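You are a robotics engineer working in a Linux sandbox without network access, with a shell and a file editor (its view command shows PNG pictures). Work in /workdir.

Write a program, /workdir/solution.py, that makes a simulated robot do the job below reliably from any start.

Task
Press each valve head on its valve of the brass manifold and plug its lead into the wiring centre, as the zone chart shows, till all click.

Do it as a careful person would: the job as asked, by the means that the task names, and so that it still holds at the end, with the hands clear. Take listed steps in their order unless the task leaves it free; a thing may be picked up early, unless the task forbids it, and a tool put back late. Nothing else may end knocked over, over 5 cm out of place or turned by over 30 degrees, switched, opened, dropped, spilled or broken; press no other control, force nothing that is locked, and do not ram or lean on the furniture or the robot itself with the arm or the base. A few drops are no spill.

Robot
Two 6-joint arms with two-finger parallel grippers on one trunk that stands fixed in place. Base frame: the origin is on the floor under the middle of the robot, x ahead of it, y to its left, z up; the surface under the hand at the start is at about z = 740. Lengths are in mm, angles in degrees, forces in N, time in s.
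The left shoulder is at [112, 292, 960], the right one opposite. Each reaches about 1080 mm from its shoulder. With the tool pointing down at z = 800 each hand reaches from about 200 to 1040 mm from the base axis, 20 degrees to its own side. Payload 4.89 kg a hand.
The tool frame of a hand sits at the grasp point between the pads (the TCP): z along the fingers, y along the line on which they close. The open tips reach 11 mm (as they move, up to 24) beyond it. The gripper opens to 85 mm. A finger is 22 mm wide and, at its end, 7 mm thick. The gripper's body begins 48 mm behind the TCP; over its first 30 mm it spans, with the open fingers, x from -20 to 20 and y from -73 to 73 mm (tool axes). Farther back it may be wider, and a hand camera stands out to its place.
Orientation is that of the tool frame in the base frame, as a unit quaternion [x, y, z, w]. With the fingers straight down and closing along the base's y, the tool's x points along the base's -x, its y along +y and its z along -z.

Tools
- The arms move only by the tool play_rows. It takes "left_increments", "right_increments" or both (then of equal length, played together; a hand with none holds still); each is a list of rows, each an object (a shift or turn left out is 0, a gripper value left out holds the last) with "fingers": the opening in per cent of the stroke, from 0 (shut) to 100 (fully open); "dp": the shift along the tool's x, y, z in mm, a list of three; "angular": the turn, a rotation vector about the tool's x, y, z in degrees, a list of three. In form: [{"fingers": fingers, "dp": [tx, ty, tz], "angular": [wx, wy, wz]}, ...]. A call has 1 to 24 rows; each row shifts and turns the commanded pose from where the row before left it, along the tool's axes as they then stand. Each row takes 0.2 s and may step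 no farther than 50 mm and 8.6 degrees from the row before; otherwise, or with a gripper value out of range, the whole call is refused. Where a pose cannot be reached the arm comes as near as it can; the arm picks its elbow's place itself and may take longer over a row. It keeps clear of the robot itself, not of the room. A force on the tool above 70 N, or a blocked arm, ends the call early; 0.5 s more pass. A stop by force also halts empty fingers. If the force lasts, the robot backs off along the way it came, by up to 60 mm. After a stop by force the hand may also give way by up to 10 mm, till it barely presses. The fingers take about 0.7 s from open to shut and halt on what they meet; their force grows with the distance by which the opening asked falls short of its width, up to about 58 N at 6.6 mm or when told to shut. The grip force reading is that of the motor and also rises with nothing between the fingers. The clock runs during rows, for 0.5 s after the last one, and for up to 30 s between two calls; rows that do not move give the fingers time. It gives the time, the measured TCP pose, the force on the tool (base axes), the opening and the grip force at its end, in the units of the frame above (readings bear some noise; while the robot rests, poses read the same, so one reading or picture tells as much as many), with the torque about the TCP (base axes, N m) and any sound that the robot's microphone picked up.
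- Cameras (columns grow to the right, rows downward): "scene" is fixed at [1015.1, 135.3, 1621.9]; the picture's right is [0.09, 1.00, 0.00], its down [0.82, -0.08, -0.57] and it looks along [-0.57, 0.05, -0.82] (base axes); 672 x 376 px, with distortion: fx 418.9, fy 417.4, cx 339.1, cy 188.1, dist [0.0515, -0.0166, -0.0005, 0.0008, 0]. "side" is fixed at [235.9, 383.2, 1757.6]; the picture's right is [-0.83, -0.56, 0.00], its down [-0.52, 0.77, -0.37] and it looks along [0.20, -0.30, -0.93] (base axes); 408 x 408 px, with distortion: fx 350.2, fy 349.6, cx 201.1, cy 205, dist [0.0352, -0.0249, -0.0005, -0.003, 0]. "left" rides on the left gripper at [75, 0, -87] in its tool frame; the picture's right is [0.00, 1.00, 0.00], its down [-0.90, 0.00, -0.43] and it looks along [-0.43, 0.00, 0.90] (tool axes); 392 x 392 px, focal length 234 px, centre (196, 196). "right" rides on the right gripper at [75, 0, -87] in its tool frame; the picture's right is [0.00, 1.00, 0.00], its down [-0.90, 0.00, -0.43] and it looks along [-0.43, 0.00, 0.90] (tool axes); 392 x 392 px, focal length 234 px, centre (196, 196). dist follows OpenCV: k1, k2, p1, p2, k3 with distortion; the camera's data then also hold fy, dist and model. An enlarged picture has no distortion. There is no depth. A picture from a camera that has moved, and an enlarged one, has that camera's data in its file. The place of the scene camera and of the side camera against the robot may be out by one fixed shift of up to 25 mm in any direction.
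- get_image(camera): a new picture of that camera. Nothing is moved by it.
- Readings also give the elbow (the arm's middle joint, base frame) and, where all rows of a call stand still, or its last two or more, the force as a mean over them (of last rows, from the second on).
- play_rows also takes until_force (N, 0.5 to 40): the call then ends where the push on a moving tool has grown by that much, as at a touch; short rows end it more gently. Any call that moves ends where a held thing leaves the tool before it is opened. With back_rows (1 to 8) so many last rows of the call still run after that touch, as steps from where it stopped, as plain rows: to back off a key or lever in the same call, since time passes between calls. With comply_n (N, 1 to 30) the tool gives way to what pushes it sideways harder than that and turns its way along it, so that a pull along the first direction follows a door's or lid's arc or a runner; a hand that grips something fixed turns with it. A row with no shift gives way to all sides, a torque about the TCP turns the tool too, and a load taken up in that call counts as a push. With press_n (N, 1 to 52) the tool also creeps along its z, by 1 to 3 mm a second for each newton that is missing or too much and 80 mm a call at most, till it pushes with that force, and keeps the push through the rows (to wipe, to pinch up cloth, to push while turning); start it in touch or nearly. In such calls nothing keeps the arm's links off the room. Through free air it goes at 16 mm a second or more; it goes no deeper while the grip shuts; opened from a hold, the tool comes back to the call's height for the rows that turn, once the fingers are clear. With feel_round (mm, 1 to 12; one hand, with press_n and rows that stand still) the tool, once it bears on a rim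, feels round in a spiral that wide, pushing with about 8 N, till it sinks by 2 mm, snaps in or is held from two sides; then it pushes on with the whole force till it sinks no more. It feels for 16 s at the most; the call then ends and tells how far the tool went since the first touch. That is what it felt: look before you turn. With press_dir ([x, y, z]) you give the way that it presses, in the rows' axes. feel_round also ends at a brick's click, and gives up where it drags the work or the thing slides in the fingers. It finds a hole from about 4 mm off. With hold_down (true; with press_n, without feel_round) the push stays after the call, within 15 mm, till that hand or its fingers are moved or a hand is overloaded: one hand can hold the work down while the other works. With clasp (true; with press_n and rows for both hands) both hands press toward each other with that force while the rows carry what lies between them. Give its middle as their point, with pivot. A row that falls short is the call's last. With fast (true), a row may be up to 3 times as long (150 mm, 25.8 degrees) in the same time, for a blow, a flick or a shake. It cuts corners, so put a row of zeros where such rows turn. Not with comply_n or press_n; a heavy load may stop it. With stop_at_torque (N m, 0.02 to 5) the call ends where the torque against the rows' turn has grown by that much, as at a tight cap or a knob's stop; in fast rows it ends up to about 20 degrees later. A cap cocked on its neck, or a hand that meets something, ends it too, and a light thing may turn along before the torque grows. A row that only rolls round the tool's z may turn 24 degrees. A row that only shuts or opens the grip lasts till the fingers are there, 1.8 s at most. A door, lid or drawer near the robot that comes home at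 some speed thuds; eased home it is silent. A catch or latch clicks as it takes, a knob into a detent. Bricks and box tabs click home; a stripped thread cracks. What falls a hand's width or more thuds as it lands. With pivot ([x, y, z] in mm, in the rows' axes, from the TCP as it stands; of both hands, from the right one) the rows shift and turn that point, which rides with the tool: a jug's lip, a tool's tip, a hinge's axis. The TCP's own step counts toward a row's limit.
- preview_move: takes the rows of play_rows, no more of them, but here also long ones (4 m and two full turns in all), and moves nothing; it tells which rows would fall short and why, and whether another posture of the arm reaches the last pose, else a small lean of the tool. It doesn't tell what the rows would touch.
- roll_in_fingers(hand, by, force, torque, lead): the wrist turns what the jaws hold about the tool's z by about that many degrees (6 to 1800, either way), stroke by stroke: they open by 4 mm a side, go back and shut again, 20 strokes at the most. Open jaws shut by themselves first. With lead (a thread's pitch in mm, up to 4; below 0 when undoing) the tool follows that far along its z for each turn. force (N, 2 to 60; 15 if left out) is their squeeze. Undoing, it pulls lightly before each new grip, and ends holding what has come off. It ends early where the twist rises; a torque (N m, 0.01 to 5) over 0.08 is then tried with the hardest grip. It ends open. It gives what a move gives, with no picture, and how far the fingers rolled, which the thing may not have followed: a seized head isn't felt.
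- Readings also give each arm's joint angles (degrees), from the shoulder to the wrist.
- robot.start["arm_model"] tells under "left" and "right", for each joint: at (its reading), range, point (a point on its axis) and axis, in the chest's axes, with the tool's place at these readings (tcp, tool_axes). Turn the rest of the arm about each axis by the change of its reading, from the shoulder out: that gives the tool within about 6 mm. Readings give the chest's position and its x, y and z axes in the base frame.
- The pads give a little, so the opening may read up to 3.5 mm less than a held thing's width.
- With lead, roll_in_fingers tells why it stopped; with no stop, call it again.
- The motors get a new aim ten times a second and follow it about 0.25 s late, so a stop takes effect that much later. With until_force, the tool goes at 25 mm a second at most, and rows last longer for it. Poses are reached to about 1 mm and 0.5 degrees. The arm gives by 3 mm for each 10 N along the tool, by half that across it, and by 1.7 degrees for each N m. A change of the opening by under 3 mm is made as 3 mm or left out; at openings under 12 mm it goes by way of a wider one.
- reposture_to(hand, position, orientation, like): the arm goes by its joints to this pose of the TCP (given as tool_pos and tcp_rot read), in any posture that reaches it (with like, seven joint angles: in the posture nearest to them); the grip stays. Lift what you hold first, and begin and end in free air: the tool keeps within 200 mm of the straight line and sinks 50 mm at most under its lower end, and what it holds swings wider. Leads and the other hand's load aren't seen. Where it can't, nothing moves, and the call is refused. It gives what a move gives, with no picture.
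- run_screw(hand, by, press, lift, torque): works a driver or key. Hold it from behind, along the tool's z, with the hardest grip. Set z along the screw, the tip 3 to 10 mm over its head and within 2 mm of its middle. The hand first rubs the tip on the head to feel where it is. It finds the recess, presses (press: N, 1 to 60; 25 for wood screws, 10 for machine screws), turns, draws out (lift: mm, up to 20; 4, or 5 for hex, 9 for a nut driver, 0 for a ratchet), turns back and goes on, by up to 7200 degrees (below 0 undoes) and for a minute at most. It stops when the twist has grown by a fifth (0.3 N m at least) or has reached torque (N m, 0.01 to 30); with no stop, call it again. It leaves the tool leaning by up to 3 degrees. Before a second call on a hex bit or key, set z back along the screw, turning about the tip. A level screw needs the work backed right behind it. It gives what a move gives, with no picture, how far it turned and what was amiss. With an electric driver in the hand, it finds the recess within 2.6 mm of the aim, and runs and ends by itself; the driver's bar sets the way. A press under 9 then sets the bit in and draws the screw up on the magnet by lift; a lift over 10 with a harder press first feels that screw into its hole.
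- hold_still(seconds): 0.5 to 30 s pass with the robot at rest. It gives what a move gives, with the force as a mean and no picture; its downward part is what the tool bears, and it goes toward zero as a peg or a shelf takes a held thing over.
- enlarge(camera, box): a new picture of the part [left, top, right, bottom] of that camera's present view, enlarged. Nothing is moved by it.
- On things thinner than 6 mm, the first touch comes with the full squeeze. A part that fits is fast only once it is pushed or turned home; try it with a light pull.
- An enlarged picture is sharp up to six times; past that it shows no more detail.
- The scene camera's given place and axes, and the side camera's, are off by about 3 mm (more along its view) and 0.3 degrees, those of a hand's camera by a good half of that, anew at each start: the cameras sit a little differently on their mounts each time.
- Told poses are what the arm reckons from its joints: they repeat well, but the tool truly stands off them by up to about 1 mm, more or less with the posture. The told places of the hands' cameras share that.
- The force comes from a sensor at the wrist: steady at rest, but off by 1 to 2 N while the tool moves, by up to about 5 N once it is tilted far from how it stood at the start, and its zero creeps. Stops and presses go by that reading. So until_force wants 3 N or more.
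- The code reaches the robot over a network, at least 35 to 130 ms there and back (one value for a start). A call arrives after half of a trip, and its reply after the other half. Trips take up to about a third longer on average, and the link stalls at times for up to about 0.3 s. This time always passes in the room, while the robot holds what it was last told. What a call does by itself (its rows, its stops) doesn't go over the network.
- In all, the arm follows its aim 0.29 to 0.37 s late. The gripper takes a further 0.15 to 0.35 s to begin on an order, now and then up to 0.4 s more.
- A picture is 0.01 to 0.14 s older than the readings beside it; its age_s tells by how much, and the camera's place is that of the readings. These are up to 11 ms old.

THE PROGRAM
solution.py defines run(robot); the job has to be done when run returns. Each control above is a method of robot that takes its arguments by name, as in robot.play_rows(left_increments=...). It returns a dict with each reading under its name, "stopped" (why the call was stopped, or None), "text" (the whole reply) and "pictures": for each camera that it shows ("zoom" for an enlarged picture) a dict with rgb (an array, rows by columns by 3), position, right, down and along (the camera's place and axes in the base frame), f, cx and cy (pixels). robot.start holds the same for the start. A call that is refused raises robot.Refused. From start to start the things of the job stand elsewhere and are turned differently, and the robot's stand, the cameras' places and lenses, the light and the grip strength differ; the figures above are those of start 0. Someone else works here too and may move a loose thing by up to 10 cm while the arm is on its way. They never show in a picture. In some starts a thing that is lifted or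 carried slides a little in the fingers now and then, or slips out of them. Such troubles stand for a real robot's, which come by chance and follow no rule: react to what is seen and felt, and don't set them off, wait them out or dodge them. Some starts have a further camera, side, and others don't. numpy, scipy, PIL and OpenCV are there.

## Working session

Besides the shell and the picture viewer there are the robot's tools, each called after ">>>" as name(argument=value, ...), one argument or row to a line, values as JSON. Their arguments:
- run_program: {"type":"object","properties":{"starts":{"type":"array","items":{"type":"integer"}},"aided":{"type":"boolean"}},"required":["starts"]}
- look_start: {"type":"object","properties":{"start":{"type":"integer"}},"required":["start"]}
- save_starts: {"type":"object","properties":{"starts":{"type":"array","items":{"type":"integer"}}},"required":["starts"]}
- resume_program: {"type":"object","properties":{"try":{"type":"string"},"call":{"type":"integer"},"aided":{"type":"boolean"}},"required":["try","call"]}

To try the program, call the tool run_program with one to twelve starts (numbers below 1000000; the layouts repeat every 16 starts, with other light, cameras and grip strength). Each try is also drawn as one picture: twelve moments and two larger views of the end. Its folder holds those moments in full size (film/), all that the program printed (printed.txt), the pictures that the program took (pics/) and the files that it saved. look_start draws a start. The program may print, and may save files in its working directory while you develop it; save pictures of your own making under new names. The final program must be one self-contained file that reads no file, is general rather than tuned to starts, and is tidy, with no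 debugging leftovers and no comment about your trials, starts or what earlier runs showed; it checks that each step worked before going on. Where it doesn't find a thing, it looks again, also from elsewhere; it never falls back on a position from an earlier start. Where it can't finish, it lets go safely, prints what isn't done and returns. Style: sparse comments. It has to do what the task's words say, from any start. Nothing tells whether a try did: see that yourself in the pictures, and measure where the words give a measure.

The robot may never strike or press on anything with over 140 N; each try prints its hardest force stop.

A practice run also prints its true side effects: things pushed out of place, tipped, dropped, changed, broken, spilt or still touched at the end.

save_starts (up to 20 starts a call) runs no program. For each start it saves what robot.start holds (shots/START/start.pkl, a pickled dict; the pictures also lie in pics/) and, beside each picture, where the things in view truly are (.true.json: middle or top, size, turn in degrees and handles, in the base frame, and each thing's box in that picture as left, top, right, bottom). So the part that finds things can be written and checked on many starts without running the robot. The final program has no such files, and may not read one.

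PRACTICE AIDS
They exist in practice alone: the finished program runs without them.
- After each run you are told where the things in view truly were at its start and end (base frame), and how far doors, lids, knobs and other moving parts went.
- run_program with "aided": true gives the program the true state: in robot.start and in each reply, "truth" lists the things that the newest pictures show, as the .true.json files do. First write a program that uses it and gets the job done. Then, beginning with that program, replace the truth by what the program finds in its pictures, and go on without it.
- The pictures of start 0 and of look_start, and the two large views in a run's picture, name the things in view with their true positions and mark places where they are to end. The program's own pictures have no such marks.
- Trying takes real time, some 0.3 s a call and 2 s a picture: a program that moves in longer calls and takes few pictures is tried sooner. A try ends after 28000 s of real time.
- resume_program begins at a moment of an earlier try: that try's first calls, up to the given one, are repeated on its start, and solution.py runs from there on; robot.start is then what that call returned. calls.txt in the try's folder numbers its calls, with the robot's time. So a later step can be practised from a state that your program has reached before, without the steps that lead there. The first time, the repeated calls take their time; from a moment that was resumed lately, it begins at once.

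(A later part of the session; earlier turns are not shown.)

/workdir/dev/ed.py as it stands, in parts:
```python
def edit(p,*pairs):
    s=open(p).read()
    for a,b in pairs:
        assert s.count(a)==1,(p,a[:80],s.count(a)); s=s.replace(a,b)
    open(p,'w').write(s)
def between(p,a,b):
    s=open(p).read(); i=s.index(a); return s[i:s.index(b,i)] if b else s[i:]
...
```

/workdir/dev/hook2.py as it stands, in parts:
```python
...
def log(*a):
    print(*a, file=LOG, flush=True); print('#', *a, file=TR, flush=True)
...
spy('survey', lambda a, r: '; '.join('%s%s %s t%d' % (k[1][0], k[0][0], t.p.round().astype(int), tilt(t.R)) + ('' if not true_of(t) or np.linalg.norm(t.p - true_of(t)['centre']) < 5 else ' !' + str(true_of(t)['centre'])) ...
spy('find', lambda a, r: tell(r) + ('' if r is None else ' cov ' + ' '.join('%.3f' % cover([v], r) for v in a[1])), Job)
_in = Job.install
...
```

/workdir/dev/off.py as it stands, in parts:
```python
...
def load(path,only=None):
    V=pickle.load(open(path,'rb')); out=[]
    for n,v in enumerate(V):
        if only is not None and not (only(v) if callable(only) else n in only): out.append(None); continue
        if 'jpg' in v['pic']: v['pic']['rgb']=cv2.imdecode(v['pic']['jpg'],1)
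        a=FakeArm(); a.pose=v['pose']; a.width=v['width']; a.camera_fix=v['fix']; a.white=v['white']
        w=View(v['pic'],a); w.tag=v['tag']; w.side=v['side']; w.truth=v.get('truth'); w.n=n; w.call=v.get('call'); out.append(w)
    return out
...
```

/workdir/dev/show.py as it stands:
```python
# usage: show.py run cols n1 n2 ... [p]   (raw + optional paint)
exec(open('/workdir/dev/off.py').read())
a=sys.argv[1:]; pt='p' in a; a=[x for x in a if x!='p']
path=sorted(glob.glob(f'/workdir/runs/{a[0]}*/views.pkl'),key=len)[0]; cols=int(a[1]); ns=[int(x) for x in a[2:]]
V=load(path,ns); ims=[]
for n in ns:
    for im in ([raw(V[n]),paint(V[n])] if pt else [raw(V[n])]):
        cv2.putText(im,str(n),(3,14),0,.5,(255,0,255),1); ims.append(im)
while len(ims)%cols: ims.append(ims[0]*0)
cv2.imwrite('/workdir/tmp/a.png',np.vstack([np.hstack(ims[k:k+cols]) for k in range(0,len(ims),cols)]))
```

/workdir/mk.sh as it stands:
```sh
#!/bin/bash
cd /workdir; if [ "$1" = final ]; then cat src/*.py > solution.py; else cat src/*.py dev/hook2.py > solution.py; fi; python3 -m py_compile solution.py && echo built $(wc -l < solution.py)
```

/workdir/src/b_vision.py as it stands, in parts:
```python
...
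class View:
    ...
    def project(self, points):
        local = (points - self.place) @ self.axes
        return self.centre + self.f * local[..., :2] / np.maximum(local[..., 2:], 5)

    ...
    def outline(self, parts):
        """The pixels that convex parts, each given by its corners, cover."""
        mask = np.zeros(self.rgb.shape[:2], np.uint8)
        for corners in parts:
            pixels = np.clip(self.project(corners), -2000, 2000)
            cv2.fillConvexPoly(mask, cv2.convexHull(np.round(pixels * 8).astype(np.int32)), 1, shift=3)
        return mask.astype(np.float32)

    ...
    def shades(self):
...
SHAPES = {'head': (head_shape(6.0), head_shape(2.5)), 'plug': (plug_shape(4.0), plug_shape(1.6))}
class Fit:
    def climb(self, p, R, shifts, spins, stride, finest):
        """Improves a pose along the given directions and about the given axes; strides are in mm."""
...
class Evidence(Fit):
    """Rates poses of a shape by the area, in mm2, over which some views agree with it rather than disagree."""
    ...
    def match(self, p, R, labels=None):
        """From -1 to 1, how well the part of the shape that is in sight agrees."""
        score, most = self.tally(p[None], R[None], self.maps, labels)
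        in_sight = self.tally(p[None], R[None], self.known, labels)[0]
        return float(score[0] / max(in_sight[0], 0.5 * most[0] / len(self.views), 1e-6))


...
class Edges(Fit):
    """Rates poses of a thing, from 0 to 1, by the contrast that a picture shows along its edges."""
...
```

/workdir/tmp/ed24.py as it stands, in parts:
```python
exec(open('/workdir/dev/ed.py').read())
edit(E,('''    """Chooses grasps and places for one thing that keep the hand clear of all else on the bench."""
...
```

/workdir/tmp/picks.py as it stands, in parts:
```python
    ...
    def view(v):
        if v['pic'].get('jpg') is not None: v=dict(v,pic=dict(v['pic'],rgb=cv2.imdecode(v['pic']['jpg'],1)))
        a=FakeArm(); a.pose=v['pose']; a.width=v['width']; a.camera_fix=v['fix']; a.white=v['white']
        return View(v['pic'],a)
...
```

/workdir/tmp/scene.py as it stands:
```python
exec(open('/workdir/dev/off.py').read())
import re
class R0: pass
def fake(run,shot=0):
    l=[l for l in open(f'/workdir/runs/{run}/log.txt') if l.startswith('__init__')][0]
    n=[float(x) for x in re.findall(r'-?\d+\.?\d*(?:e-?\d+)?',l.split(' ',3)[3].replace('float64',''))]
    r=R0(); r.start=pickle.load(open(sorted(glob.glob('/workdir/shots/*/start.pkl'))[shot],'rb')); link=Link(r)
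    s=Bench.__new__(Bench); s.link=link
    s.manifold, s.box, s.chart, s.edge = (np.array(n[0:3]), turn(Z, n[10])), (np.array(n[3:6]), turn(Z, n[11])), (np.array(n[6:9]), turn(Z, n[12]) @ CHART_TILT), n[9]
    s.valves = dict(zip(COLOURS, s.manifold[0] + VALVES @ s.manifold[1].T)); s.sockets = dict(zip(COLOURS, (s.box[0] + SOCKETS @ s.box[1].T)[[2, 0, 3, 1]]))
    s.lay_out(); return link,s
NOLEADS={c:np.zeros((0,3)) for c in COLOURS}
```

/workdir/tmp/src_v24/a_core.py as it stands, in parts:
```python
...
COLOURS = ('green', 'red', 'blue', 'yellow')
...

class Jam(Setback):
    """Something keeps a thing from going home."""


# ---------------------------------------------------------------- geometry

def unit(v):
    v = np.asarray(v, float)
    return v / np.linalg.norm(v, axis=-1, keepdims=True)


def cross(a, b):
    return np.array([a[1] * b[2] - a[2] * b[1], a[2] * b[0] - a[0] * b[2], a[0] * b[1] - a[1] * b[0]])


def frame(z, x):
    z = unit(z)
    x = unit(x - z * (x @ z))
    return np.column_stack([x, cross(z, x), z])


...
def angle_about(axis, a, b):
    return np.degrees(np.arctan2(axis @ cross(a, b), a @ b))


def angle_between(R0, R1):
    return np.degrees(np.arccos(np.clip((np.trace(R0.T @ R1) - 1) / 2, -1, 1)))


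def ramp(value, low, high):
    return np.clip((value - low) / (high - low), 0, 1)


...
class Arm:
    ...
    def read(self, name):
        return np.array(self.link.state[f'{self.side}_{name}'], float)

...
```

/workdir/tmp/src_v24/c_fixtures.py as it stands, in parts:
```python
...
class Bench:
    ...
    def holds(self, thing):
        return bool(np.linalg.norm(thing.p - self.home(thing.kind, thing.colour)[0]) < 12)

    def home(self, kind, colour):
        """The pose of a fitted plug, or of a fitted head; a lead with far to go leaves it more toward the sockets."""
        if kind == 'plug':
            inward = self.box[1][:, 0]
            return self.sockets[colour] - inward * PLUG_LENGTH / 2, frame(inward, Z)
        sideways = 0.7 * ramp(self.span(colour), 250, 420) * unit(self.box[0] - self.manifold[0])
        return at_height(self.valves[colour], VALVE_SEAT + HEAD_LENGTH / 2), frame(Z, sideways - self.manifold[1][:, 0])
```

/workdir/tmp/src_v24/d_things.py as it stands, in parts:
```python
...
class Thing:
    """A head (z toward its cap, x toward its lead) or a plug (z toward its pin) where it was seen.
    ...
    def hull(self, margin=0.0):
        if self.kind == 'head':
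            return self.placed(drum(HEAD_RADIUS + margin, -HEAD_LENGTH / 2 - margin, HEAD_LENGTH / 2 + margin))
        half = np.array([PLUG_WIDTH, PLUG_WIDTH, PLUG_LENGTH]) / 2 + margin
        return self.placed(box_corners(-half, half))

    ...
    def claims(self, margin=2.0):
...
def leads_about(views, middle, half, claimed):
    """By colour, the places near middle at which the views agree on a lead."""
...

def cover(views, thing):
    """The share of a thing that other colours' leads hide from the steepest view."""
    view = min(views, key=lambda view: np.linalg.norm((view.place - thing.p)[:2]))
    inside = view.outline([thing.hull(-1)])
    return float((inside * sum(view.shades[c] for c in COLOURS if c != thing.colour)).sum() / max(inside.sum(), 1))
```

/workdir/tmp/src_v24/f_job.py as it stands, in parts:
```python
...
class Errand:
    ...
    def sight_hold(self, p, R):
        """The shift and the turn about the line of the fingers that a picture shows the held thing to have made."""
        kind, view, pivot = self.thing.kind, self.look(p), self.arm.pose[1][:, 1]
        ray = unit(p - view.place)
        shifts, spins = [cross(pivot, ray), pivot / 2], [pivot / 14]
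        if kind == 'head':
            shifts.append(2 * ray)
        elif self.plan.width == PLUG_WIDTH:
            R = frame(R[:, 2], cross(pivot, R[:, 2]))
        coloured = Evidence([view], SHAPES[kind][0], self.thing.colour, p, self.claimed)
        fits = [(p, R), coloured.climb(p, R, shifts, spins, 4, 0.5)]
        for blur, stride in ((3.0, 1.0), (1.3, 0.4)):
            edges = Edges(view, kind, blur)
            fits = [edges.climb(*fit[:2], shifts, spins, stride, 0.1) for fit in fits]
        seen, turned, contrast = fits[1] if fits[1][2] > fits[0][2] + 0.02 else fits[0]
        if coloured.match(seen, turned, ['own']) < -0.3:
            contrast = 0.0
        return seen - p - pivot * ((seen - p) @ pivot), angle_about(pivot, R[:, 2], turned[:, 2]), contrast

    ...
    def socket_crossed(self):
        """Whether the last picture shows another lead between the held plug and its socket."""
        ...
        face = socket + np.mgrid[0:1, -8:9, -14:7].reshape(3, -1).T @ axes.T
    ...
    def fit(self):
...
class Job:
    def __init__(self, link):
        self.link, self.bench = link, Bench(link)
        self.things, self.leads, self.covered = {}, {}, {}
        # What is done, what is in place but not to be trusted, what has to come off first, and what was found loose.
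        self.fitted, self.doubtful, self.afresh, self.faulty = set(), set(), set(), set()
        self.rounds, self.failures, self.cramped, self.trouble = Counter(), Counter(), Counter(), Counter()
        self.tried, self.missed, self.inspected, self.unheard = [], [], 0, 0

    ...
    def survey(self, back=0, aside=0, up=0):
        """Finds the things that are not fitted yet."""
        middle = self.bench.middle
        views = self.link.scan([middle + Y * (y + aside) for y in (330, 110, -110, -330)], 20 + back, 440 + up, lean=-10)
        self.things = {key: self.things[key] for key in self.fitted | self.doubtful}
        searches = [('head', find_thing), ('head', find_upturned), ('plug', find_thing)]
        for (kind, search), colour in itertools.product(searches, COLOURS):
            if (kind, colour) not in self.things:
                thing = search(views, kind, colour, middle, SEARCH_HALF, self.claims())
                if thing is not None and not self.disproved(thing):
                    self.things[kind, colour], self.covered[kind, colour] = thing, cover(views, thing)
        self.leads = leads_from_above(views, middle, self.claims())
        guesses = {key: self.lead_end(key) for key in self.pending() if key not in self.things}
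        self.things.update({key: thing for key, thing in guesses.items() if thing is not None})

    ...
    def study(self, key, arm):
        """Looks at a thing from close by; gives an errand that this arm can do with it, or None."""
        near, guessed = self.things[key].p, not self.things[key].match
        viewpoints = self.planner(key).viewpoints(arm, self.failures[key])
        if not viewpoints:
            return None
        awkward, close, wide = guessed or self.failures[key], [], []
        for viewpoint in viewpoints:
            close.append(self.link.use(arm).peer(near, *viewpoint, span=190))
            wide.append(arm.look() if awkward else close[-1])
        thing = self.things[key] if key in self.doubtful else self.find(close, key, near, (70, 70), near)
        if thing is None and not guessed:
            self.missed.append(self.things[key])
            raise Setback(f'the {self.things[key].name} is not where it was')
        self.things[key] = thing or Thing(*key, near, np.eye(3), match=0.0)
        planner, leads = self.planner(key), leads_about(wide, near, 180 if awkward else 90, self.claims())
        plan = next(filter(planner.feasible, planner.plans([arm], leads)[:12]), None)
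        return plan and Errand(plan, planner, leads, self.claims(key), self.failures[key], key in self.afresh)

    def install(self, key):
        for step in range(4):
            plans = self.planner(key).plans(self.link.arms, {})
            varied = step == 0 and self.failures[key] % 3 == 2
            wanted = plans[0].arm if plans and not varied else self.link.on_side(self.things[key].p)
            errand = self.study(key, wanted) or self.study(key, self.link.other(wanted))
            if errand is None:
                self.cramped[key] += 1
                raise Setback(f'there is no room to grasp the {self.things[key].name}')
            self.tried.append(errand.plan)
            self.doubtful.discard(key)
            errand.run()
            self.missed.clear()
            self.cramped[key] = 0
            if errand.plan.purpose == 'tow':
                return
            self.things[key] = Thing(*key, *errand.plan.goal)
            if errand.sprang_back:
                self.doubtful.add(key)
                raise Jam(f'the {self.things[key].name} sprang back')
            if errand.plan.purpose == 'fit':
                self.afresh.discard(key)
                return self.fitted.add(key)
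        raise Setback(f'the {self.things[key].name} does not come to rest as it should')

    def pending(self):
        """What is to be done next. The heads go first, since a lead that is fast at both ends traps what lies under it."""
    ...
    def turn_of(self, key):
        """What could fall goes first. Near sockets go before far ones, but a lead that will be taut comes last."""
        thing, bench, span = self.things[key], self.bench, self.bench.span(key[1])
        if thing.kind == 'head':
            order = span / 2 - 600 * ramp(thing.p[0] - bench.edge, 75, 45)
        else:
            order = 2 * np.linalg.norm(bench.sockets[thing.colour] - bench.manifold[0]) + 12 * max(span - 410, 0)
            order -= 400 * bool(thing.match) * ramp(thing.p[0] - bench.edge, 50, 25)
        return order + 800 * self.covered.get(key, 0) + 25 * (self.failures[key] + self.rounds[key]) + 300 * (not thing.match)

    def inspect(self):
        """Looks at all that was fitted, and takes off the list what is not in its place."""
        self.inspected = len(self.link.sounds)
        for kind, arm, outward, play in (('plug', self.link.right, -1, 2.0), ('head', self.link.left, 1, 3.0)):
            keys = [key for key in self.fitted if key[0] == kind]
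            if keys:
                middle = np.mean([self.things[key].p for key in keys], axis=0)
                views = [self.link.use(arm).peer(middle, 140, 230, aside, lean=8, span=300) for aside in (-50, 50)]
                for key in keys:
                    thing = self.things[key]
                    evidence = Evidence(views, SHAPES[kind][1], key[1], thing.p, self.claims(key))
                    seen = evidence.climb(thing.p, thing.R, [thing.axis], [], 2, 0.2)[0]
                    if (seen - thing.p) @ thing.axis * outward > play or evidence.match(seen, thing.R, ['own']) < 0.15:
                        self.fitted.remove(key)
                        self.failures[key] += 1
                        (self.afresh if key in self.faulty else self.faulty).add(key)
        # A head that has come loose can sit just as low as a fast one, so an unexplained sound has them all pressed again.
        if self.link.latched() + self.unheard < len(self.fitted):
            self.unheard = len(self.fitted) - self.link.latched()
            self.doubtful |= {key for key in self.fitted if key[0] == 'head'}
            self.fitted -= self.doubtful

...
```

View /workdir/tmp/a.png

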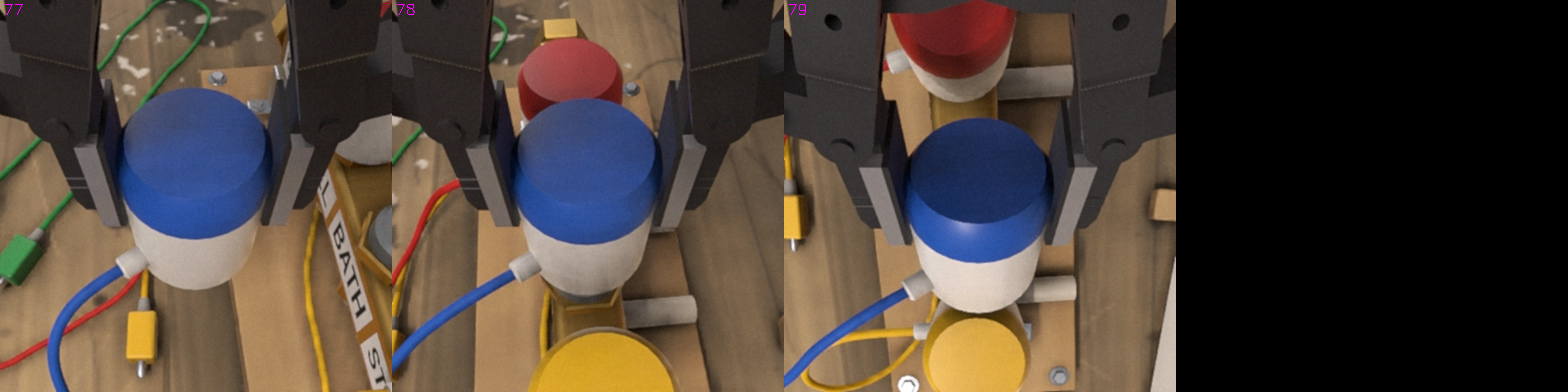

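```bash
cd /workdir; python3 - <<'E'
import re,glob
n=0
for d in sorted(glob.glob('/workdir/runs/03[035]_*')+glob.glob('/workdir/runs/02[134]_*')):
    key=None; L=open(d+'/log.txt').read().split('\n')
    for i,l in enumerate(L):
        if l.startswith('===='): key=l.split()[-2:]
        if l.startswith('run'): pur=l.split(']')[1].split()[1]
        m=re.match(r'sight_hold @(\d+) v(\d+) d \[(.*?)\] ang (\S+) c (\S+)',l)
        if m:
            n+=1
            dd=sum(float(x)**2 for x in m.group(3).split())**.5; a=float(m.group(4)); c=float(m.group(5))
            if c>=.5 and (dd>4.5 or abs(a)>9):
                nxt=[x for x in L[i+1:i+9] if x.startswith(('press','SETB','find'))][:1]
                print(d[-12:].strip('/').replace('_start',':'),key[0][0]+key[1][0],pur,'v%d'%(int(m.group(2))-1),'d%.0f a%.0f c%.2f'%(dd,a,c),'|',re.sub(r'@\d+ v\d+ ','',nxt[0])[:34] if nxt else '')
print(n)
E
```

```text
021:48 hg fit v113 d5 a-35 c0.75 | SETBACK the green head has slid to
021:51 hg stand v130 d9 a25 c0.71 | find green head [471.4  77.9 769. 
021:52 hg fit v111 d5 a1 c0.66 | find red head [574.2 -92.  761.3] 
021:56 hg stand v81 d6 a-3 c0.71 | find green head [480.1 253.5 766. 
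021:57 py fit v106 d0 a10 c0.53 | press False off [-10.3   0.1   0.6
021:57 py fit v108 d1 a-17 c0.61 | press False off [6.4 1.7 4.8] F [-
021:58 hr stand v74 d24 a12 c0.63 | find red head [389.7 140.3 766. ] 
021:58 pg lay v183 d0 a-14 c0.63 | find green plug [360.   95.7 752.6
023:60 hy stand v62 d5 a-4 c0.69 | find yellow head [478.5 -23.1 766.
023:62 pg lay v122 d2 a-27 c0.69 | find green plug [474.1  94.6 749.5
023:64 py fit v120 d5 a-1 c0.57 | press False off [-14.5  -0.5   0.8
023:67 hb stand v59 d11 a24 c0.71 | find blue head [484.7 245.4 766. ]
023:67 hr fit v85 d9 a0 c0.69 | press True off [ 0.9  0.2 -4.6] F 
023:67 hb fit v132 d5 a-1 c0.72 | press True off [0.7 0.5 0.2] F [-1
023:67 pg fit v240 d6 a1 c0.54 | SETBACK the green plug has slid to
023:68 hb stand v146 d6 a1 c0.72 | find blue head [478.8 -45.5 766. ]
023:69 pb lay v113 d1 a-14 c0.67 | find blue plug [ 488.9 -151.8  748
024:66 pb lay v204 d5 a0 c0.60 | SETBACK the arm was stopped on its
024:72 hg stand v81 d12 a4 c0.66 | find green head [518.5 -99.1 766. 
024:72 pg lay v145 d1 a-13 c0.67 | find green plug [457.5  18.1 748. 
024:75 hg lay v91 d12 a0 c0.70 | find green head [471.9 164.5 761.3
024:75 py fit v134 d3 a-12 c0.60 | find blue plug [336.9 -91.9 748. ]
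024:80 hy fit v39 d4 a-37 c0.71 | SETBACK the yellow head is held ba
024:80 hg stand v98 d6 a7 c0.63 | find green head [476.4 374.6 769.8
030:81 py fit v156 d1 a-10 c0.57 | press 0 off [-8.5 -0.2  0.3] F [-2
030:85 py lay v99 d1 a-14 c0.65 | find yellow plug [493.4 -15.7 750.
030:88 hg stand v81 d6 a-3 c0.71 | find green head [427.7 -34.5 766. 
030:90 py lay v104 d1 a-13 c0.65 | find yellow plug [374.9   8.7 748.
030:91 hy stand v34 d5 a-2 c0.71 | find yellow head [488.9 -34.9 766.
030:92 hy stand v62 d6 a-4 c0.68 | find yellow head [486.6  -5.1 766.
033:100 hb fit v78 d6 a-38 c0.75 | press False off [ 6.   1.7 19.5] F
033:100 pb fit v123 d1 a-15 c0.57 | press False off [-9.3 -0.3  0.1] F
033:104 hg stand v81 d6 a-2 c0.70 | find green head [406.5  15.  769.8
033:94 pg lay v133 d2 a-25 c0.67 | find green plug [502.1 102.6 748. 
033:95 hb stand v81 d17 a2 c0.75 | find blue head [467.3   5.7 766. ]
033:98 hr fit v106 d16 a-40 c0.74 | press False off [ 1.4  6.2 16.7] F
035:106 hr fit v58 d18 a-13 c0.68 | press True off [ 0.7 -0.1 -0.3] F 
035:110 py lay v99 d1 a-13 c0.65 | find yellow plug [569.7  13.8 748.
035:112 hr stand v58 d5 a7 c0.73 | find red head [445.8 -94.1 766. ] 
035:113 pr fit v118 d6 a-15 c0.64 | SETBACK the red plug has slid too 
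035:114 hg lay v81 d5 a-0 c0.54 | find green head [545.3 294.1 767. 
035:115 hr stand v67 d5 a-3 c0.76 | find red head [508.1 164.1 766. ] 
035:115 hg lay v81 d11 a17 c0.57 | find green head [ 470.4 -115.4  76
035:115 pr lay v119 d8 a6 c0.75 | find red plug [468.8  74.4 753.8] 
1043
```

```bash
cd /workdir; cat > tmp/hold.py <<'E'
exec(open('/workdir/dev/off.py').read())
cases=[('021_start48',113,'green'),('024_start80',39,'yellow'),('033_start100',78,'blue'),('033_start98',106,'red'),('035_start106',58,'red'),('023_start67',85,'red'),('033_start100',77,'blue'),('021_start52',111,'green')]
ims=[]
for run_,n,c in cases:
    v=load(f'/workdir/runs/{run_}/views.pkl',[n])[n]
    tp,tR=v.tool; pivot=tR[:,1]; p=tp+tR[:,2]*19; R=frame(-tR[:,2],tR[:,0])
    ray=unit(p-v.place); shifts,spins=[cross(pivot,ray),pivot/2,2*ray],[pivot/14]
    col=Evidence([v],SHAPES['head'][0],c,p,[])
    fits=[(p,R),col.climb(p,R,shifts,spins,4,.5)]
    print(run_,n,'colour fit',np.linalg.norm(fits[1][0]-p).round(1),round(angle_about(pivot,R[:,2],fits[1][1][:,2])),'nominal match %.2f'%col.match(p,R),'colour %.2f'%col.match(*fits[1][:2]))
    for blur,stride in ((3.,1.),(1.3,.4)):
        e=Edges(v,'head',blur); fits=[e.climb(*f[:2],shifts,spins,stride,.1) for f in fits]
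    im=cv2.resize((v.rgb[:,:,::-1]*255).astype('u1'),None,fx=1,fy=1)
    for f,k in zip(fits,((255,0,255),(0,255,255))):
        print('    d %.1f ang %.0f contrast %.2f match %.2f own %.2f'%(np.linalg.norm(f[0]-p),angle_about(pivot,R[:,2],f[1][:,2]),f[2],col.match(f[0],f[1]),col.match(f[0],f[1],['own'])))
        for q in v.project(f[0]+e.edges[0]@f[1].T): cv2.circle(im,tuple(np.round(q).astype(int).tolist()),1,k,-1)
    ims.append(im[::-1,::-1])
cv2.imwrite('/workdir/tmp/a.png',np.vstack([np.hstack(ims[:4]),np.hstack(ims[4:])]))
E
python3 tmp/hold.py
```

```text
Traceback (most recent call last):
  File "/workdir/tmp/hold.py", line 5, in <module>
    v=load(f'/workdir/runs/{run_}/views.pkl',[n])[n]
      ~~~~^^^^^^^^^^^^^^^^^^^^^^^^^^^^^^^^^^^^^^^
  File "<string>", line 22, in load
FileNotFoundError: [Errno 2] No such file or directory: '/workdir/runs/021_start48/views.pkl'
```

View /workdir/tmp/a.png

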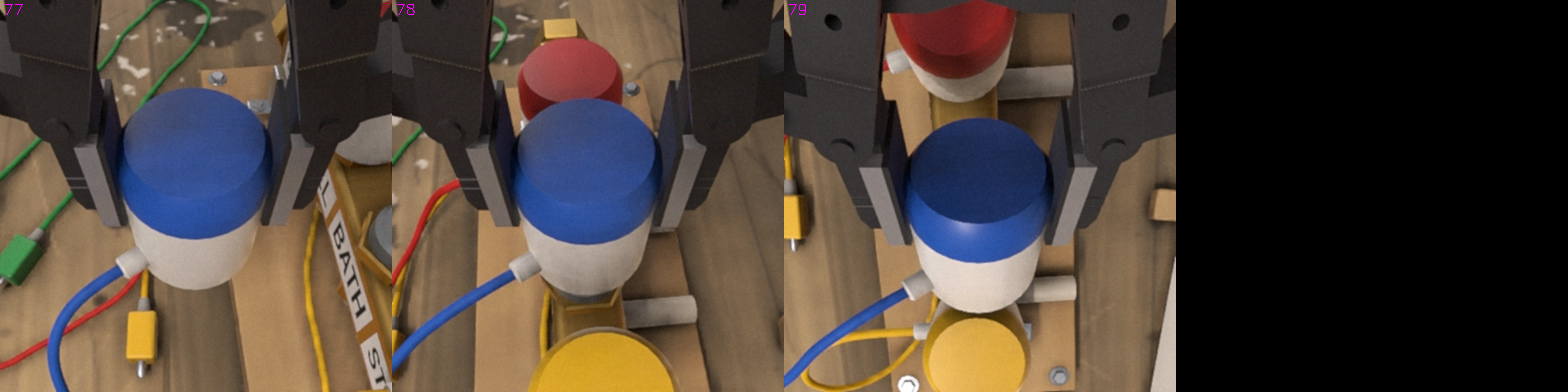

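```bash
cd /workdir; sed -i "s/('021_start48',113,'green'),//; s/('021_start52',111,'green')/('023_start67',132,'blue'),('033_start98',105,'red')/" tmp/hold.py; python3 tmp/hold.py
```

```text
024_start80 39 colour fit 14.3 -57 nominal match -0.03 colour 0.51
    d 4.4 ang 2 contrast 0.33 match 0.02 own 0.21
    d 12.4 ang -56 contrast 0.50 match 0.50 own 0.52
033_start100 78 colour fit 3.9 0 nominal match 0.86 colour 0.83
    d 3.7 ang 0 contrast 0.66 match 0.89 own 0.93
    d 3.7 ang 0 contrast 0.66 match 0.89 own 0.93
033_start98 106 colour fit 13.6 -2 nominal match 0.85 colour 0.86
    d 6.6 ang 5 contrast 0.49 match 0.91 own 0.98
    d 8.6 ang -4 contrast 0.74 match 0.89 own 0.92
035_start106 58 colour fit 14.6 -18 nominal match 0.24 colour 0.82
    d 4.2 ang -6 contrast 0.40 match 0.31 own 0.41
    d 18.4 ang -13 contrast 0.67 match 0.84 own 0.90
023_start67 85 colour fit 5.5 -8 nominal match 0.41 colour 0.63
    d 8.9 ang -0 contrast 0.69 match 0.62 own 0.70
    d 8.9 ang 0 contrast 0.69 match 0.62 own 0.71
033_start100 77 colour fit 3.1 -2 nominal match 0.86 colour 0.84
    d 0.9 ang -1 contrast 0.66 match 0.88 own 0.94
    d 0.9 ang -1 contrast 0.66 match 0.88 own 0.94
023_start67 132 colour fit 2.9 -2 nominal match 0.71 colour 0.85
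    d 4.9 ang -1 contrast 0.72 match 0.88 own 0.93
    d 4.9 ang -1 contrast 0.72 match 0.88 own 0.93
033_start98 105 colour fit 3.0 0 nominal match 0.83 colour 0.80
    d 0.9 ang 1 contrast 0.74 match 0.84 own 0.88
    d 0.9 ang 1 contrast 0.74 match 0.84 own 0.88
```

View /workdir/tmp/a.png

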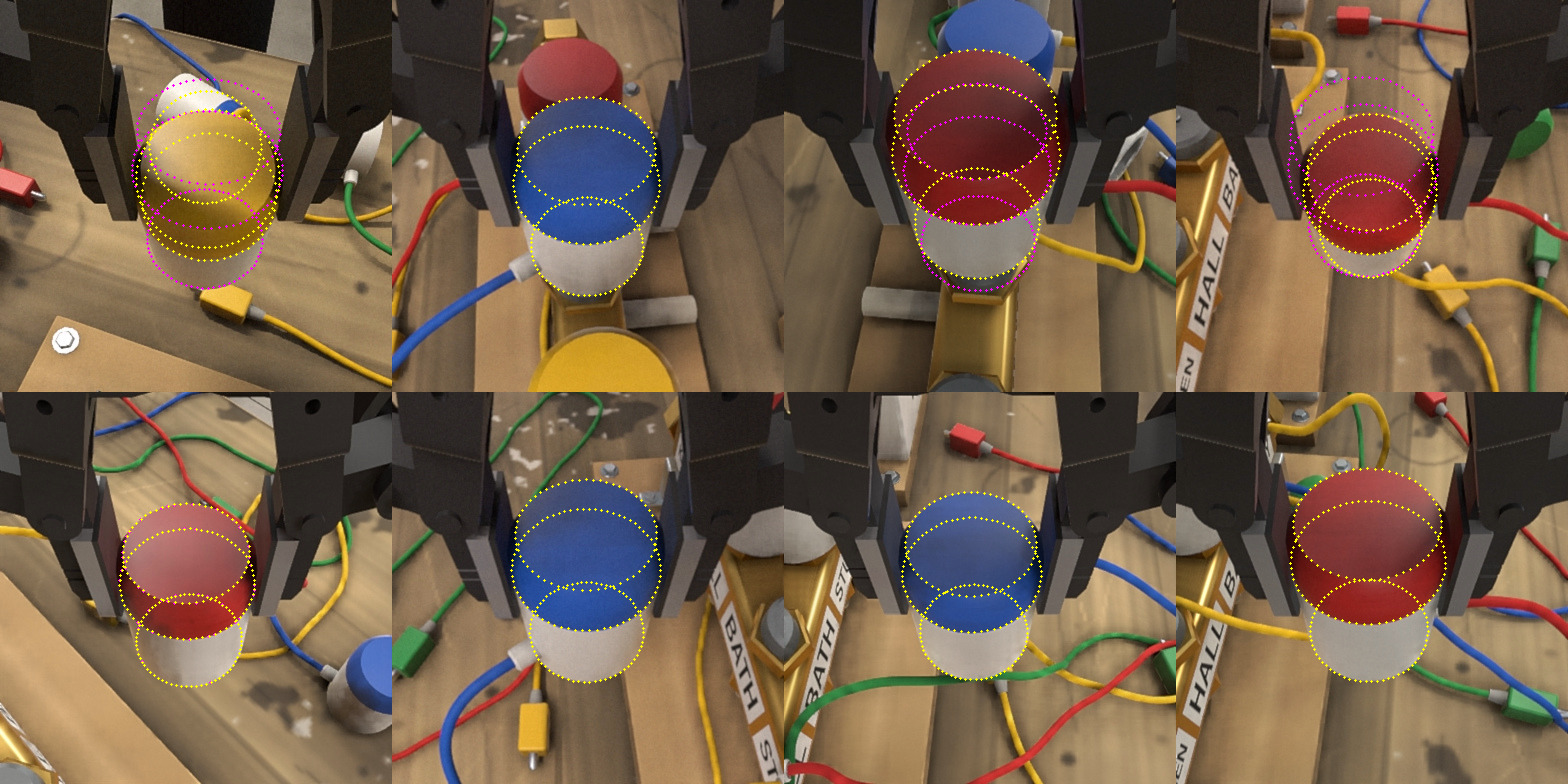

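```bash
cd /workdir; cat > tmp/hold2.py <<'E'
exec(open('/workdir/tmp/scene.py').read())
out=[]
for d in sorted(glob.glob('/workdir/runs/03[035]_*')+glob.glob('/workdir/runs/02[34]_*'))[int(sys.argv[1])::2]:
    run_=d.split('/')[-1]; want={}
    for l in open(d+'/log.txt'):
        if l.startswith('===='): key=l.split()[-2:]
        if l.startswith('run'): ok=key[0]=='head' and ' fit ' in l
        m=re.match(r'sight_hold @(\d+) v(\d+) d \[(.*?)\] ang (\S+) c (\S+)',l)
        if m and ok: want[int(m.group(2))-1]=(key[1],float(m.group(4)),float(m.group(5)))
    if not want: continue
    try: V=load(d+'/views.pkl',want); link,b=fake(run_)
    except Exception as e: continue
    for n,(c,a0,c0) in want.items():
        v=V[n]; tp,tR=v.tool; pivot=tR[:,1]; p=tp+tR[:,2]*19; R=frame(-tR[:,2],tR[:,0])
        ray=unit(p-v.place); shifts,spins=[cross(pivot,ray),pivot/2,2*ray],[pivot/14]
        cl=b.claims+sum((Thing('head',k,*b.home('head',k)).claims() for k in COLOURS if k!=c),[])
        col=Evidence([v],SHAPES['head'][0],c,p,cl)
        fits=[(p,R),col.climb(p,R,shifts,spins,4,.5),col.climb(p,R,shifts,[],4,.5)]
        for blur,stride in ((3.,1.),(1.3,.4)):
            e=Edges(v,'head',blur); fits=[e.climb(*f[:2],shifts,spins,stride,.1) for f in fits]
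        r=[(np.linalg.norm(f[0]-p),angle_about(pivot,R[:,2],f[1][:,2]),f[2]) for f in fits]
        old=1 if r[1][2]>r[0][2]+.02 else 0
        new=int(np.argmax([x[2]-abs(x[1])/250-.02*(k>0) for k,x in enumerate(r)]))
        out.append(1)
        if abs(r[old][1]-r[new][1])>2 or abs(r[old][0]-r[new][0])>1.5 or abs(r[new][1])>6 or r[new][2]<.5:
            print(run_,n,c,'live %.0f/%.2f'%(a0,c0),' | '.join('d%.0f a%.0f c%.2f'%x for x in r),'old',old,'new',new)
print(len(out))
E
python3 tmp/hold2.py 0 & python3 tmp/hold2.py 1; wait
```

```text
024_start80 39 yellow live -37/0.71 d4 a2 c0.33 | d12 a-56 c0.50 | d13 a-8 c0.64 old 1 new 2
033_start98 106 red live -40/0.74 d7 a5 c0.49 | d16 a-41 c0.74 | d9 a-4 c0.74 old 1 new 2
033_start98 107 red live -1/0.77 d8 a-10 c0.74 | d15 a-38 c0.77 | d17 a5 c0.52 old 1 new 0
035_start106 58 red live -13/0.68 d4 a-6 c0.40 | d18 a-13 c0.67 | d18 a-13 c0.67 old 1 new 1
125
024_start66 74 blue live 8/0.56 d2 a8 c0.56 | d4 a-17 c0.55 | d4 a2 c0.57 old 0 new 2
030_start86 39 green live 10/0.00 d3 a10 c0.40 | d101 a15 c0.36 | d118 a23 c0.37 old 0 new 0
033_start100 78 blue live -38/0.75 d4 a0 c0.66 | d7 a-39 c0.75 | d4 a0 c0.66 old 1 new 0
133
```

```bash
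cd /workdir; python3 - <<'E'
exec(open('dev/ed.py').read())
edit(F,("""        fits = [(p, R), coloured.climb(p, R, shifts, spins, 4, 0.5)]
""","""        fits = [(p, R), *(coloured.climb(p, R, shifts, free, 4, 0.5) for free in [spins] + [[]] * (kind == 'head'))]
"""),
("""        seen, turned, contrast = fits[1] if fits[1][2] > fits[0][2] + 0.02 else fits[0]
""","""        # Seen end on, a head shows fewer edges, which flatters their contrast.
        merits = [fit[2] - 0.02 * (k > 0) - (kind == 'head') * angle_between(R, fit[1]) / 250 for k, fit in enumerate(fits)]
        seen, turned, contrast = fits[np.argmax(merits)]
"""),
("self.things, self.leads, self.covered = {}, {}, {}","self.things, self.leads, self.covered, self.waits = {}, {}, {}, {}"),
("""                    self.things[kind, colour], self.covered[kind, colour] = thing, cover(views, thing)
""","""                    steepest = min(views, key=lambda view: np.linalg.norm((view.place - thing.p)[:2]))
                    self.things[kind, colour] = thing
                    self.covered[kind, colour] = sum(cover(steepest, thing, other) for other in COLOURS if other != colour)
"""),
("""        planner, leads = self.planner(key), leads_about(""","""        self.give_way(key, close)
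        planner, leads = self.planner(key), leads_about("""),
("""    def install(self, key):
""","""    def give_way(self, key, views):
        \"\"\"Lets another head go first whose lead lies on this one, unless this one could be swept off the bench.\"\"\"
        head = self.things[key]
        if head.kind != 'head' or key in self.waits or self.bench.holds(head) or head.p[0] < self.bench.edge + 75:
            return
        for other in self.pending():
            if other != key and min(cover(view, head, other[1]) for view in views) > 0.05:
                self.waits[key] = other
                raise Wait(f'the {other[1]} lead lies on the {head.name}')

    def install(self, key):
"""),
("""            order = span / 2 - 600 * ramp(thing.p[0] - bench.edge, 75, 45)
""","""            order = span / 2 - 600 * ramp(thing.p[0] - bench.edge, 75, 45) + 400 * (self.waits.get(key) in self.pending())
"""),
("""            self.failures[key] += 1
        if isinstance(setback, Jam):""","""            self.failures[key] += not isinstance(setback, Wait)
        if isinstance(setback, Jam):"""))
edit(A,('''class Jam(Setback):
    """Something keeps a thing from going home."""
''','''class Jam(Setback):
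    """Something keeps a thing from going home."""


class Wait(Setback):
    """Another thing had better go first."""
'''))
edit(D,(between(D,'def cover(views, thing):','max(inside.sum(), 1))'),'''def cover(view, thing, colour):
    """The share of a thing that a lead of this colour hides."""
    inside = view.outline([thing.hull(-1)])
    return float((inside * view.shades[colour]).sum() / '''))
s=open('dev/hook2.py').read()
s=s.replace("cover([v], r)","sum(cover(v, r, c) for c in COLOURS if c != r.colour)")
open('dev/hook2.py','w').write(s)
E
tail -8 src/d_things.py; ./mk.sh
```

```text
        found[colour] = grid[np.any(np.logical_and(shown, steep), axis=0)]
    return found


def cover(view, thing, colour):
    """The share of a thing that a lead of this colour hides."""
    inside = view.outline([thing.hull(-1)])
    return float((inside * view.shades[colour]).sum() / max(inside.sum(), 1))
built 2130
```

```bash
cd /workdir; grep -c "socket_crossed.*YES" runs/0{23,24,30,33,35}_*/log.txt | grep -v ":0"; python3 dev/show.py 035_start105 4 129 141 153 185 134 162 154 186
```

```text
runs/023_start59/log.txt:2
runs/023_start67/log.txt:1
runs/023_start68/log.txt:1
runs/030_start85/log.txt:1
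runs/035_start105/log.txt:2
```

View /workdir/tmp/a.png

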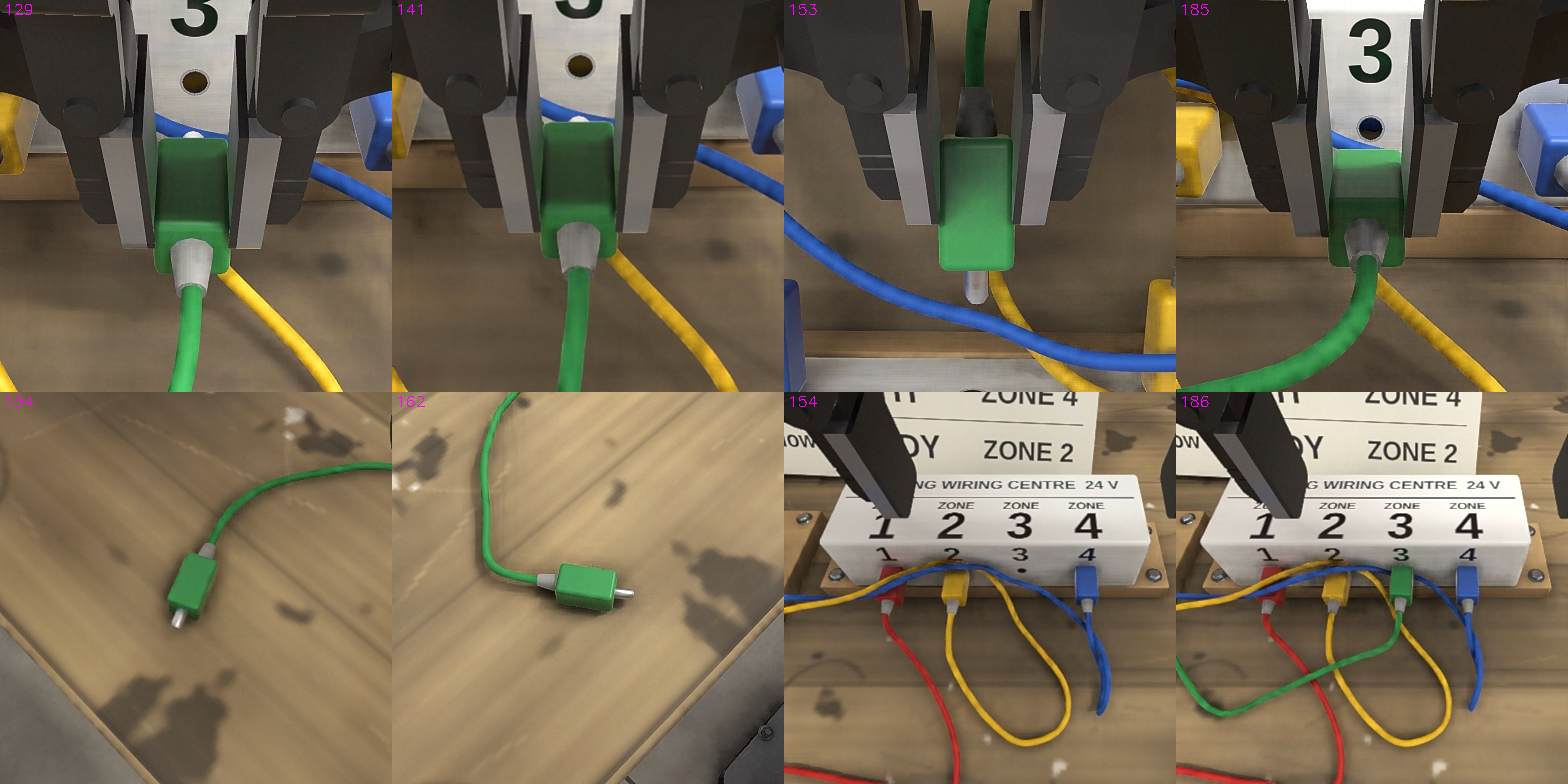

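```bash
cd /workdir; cp -r src tmp/src_v25; df -h . | tail -1
```

```text
/dev/vda        252G  5.6G   76G   7% /
```

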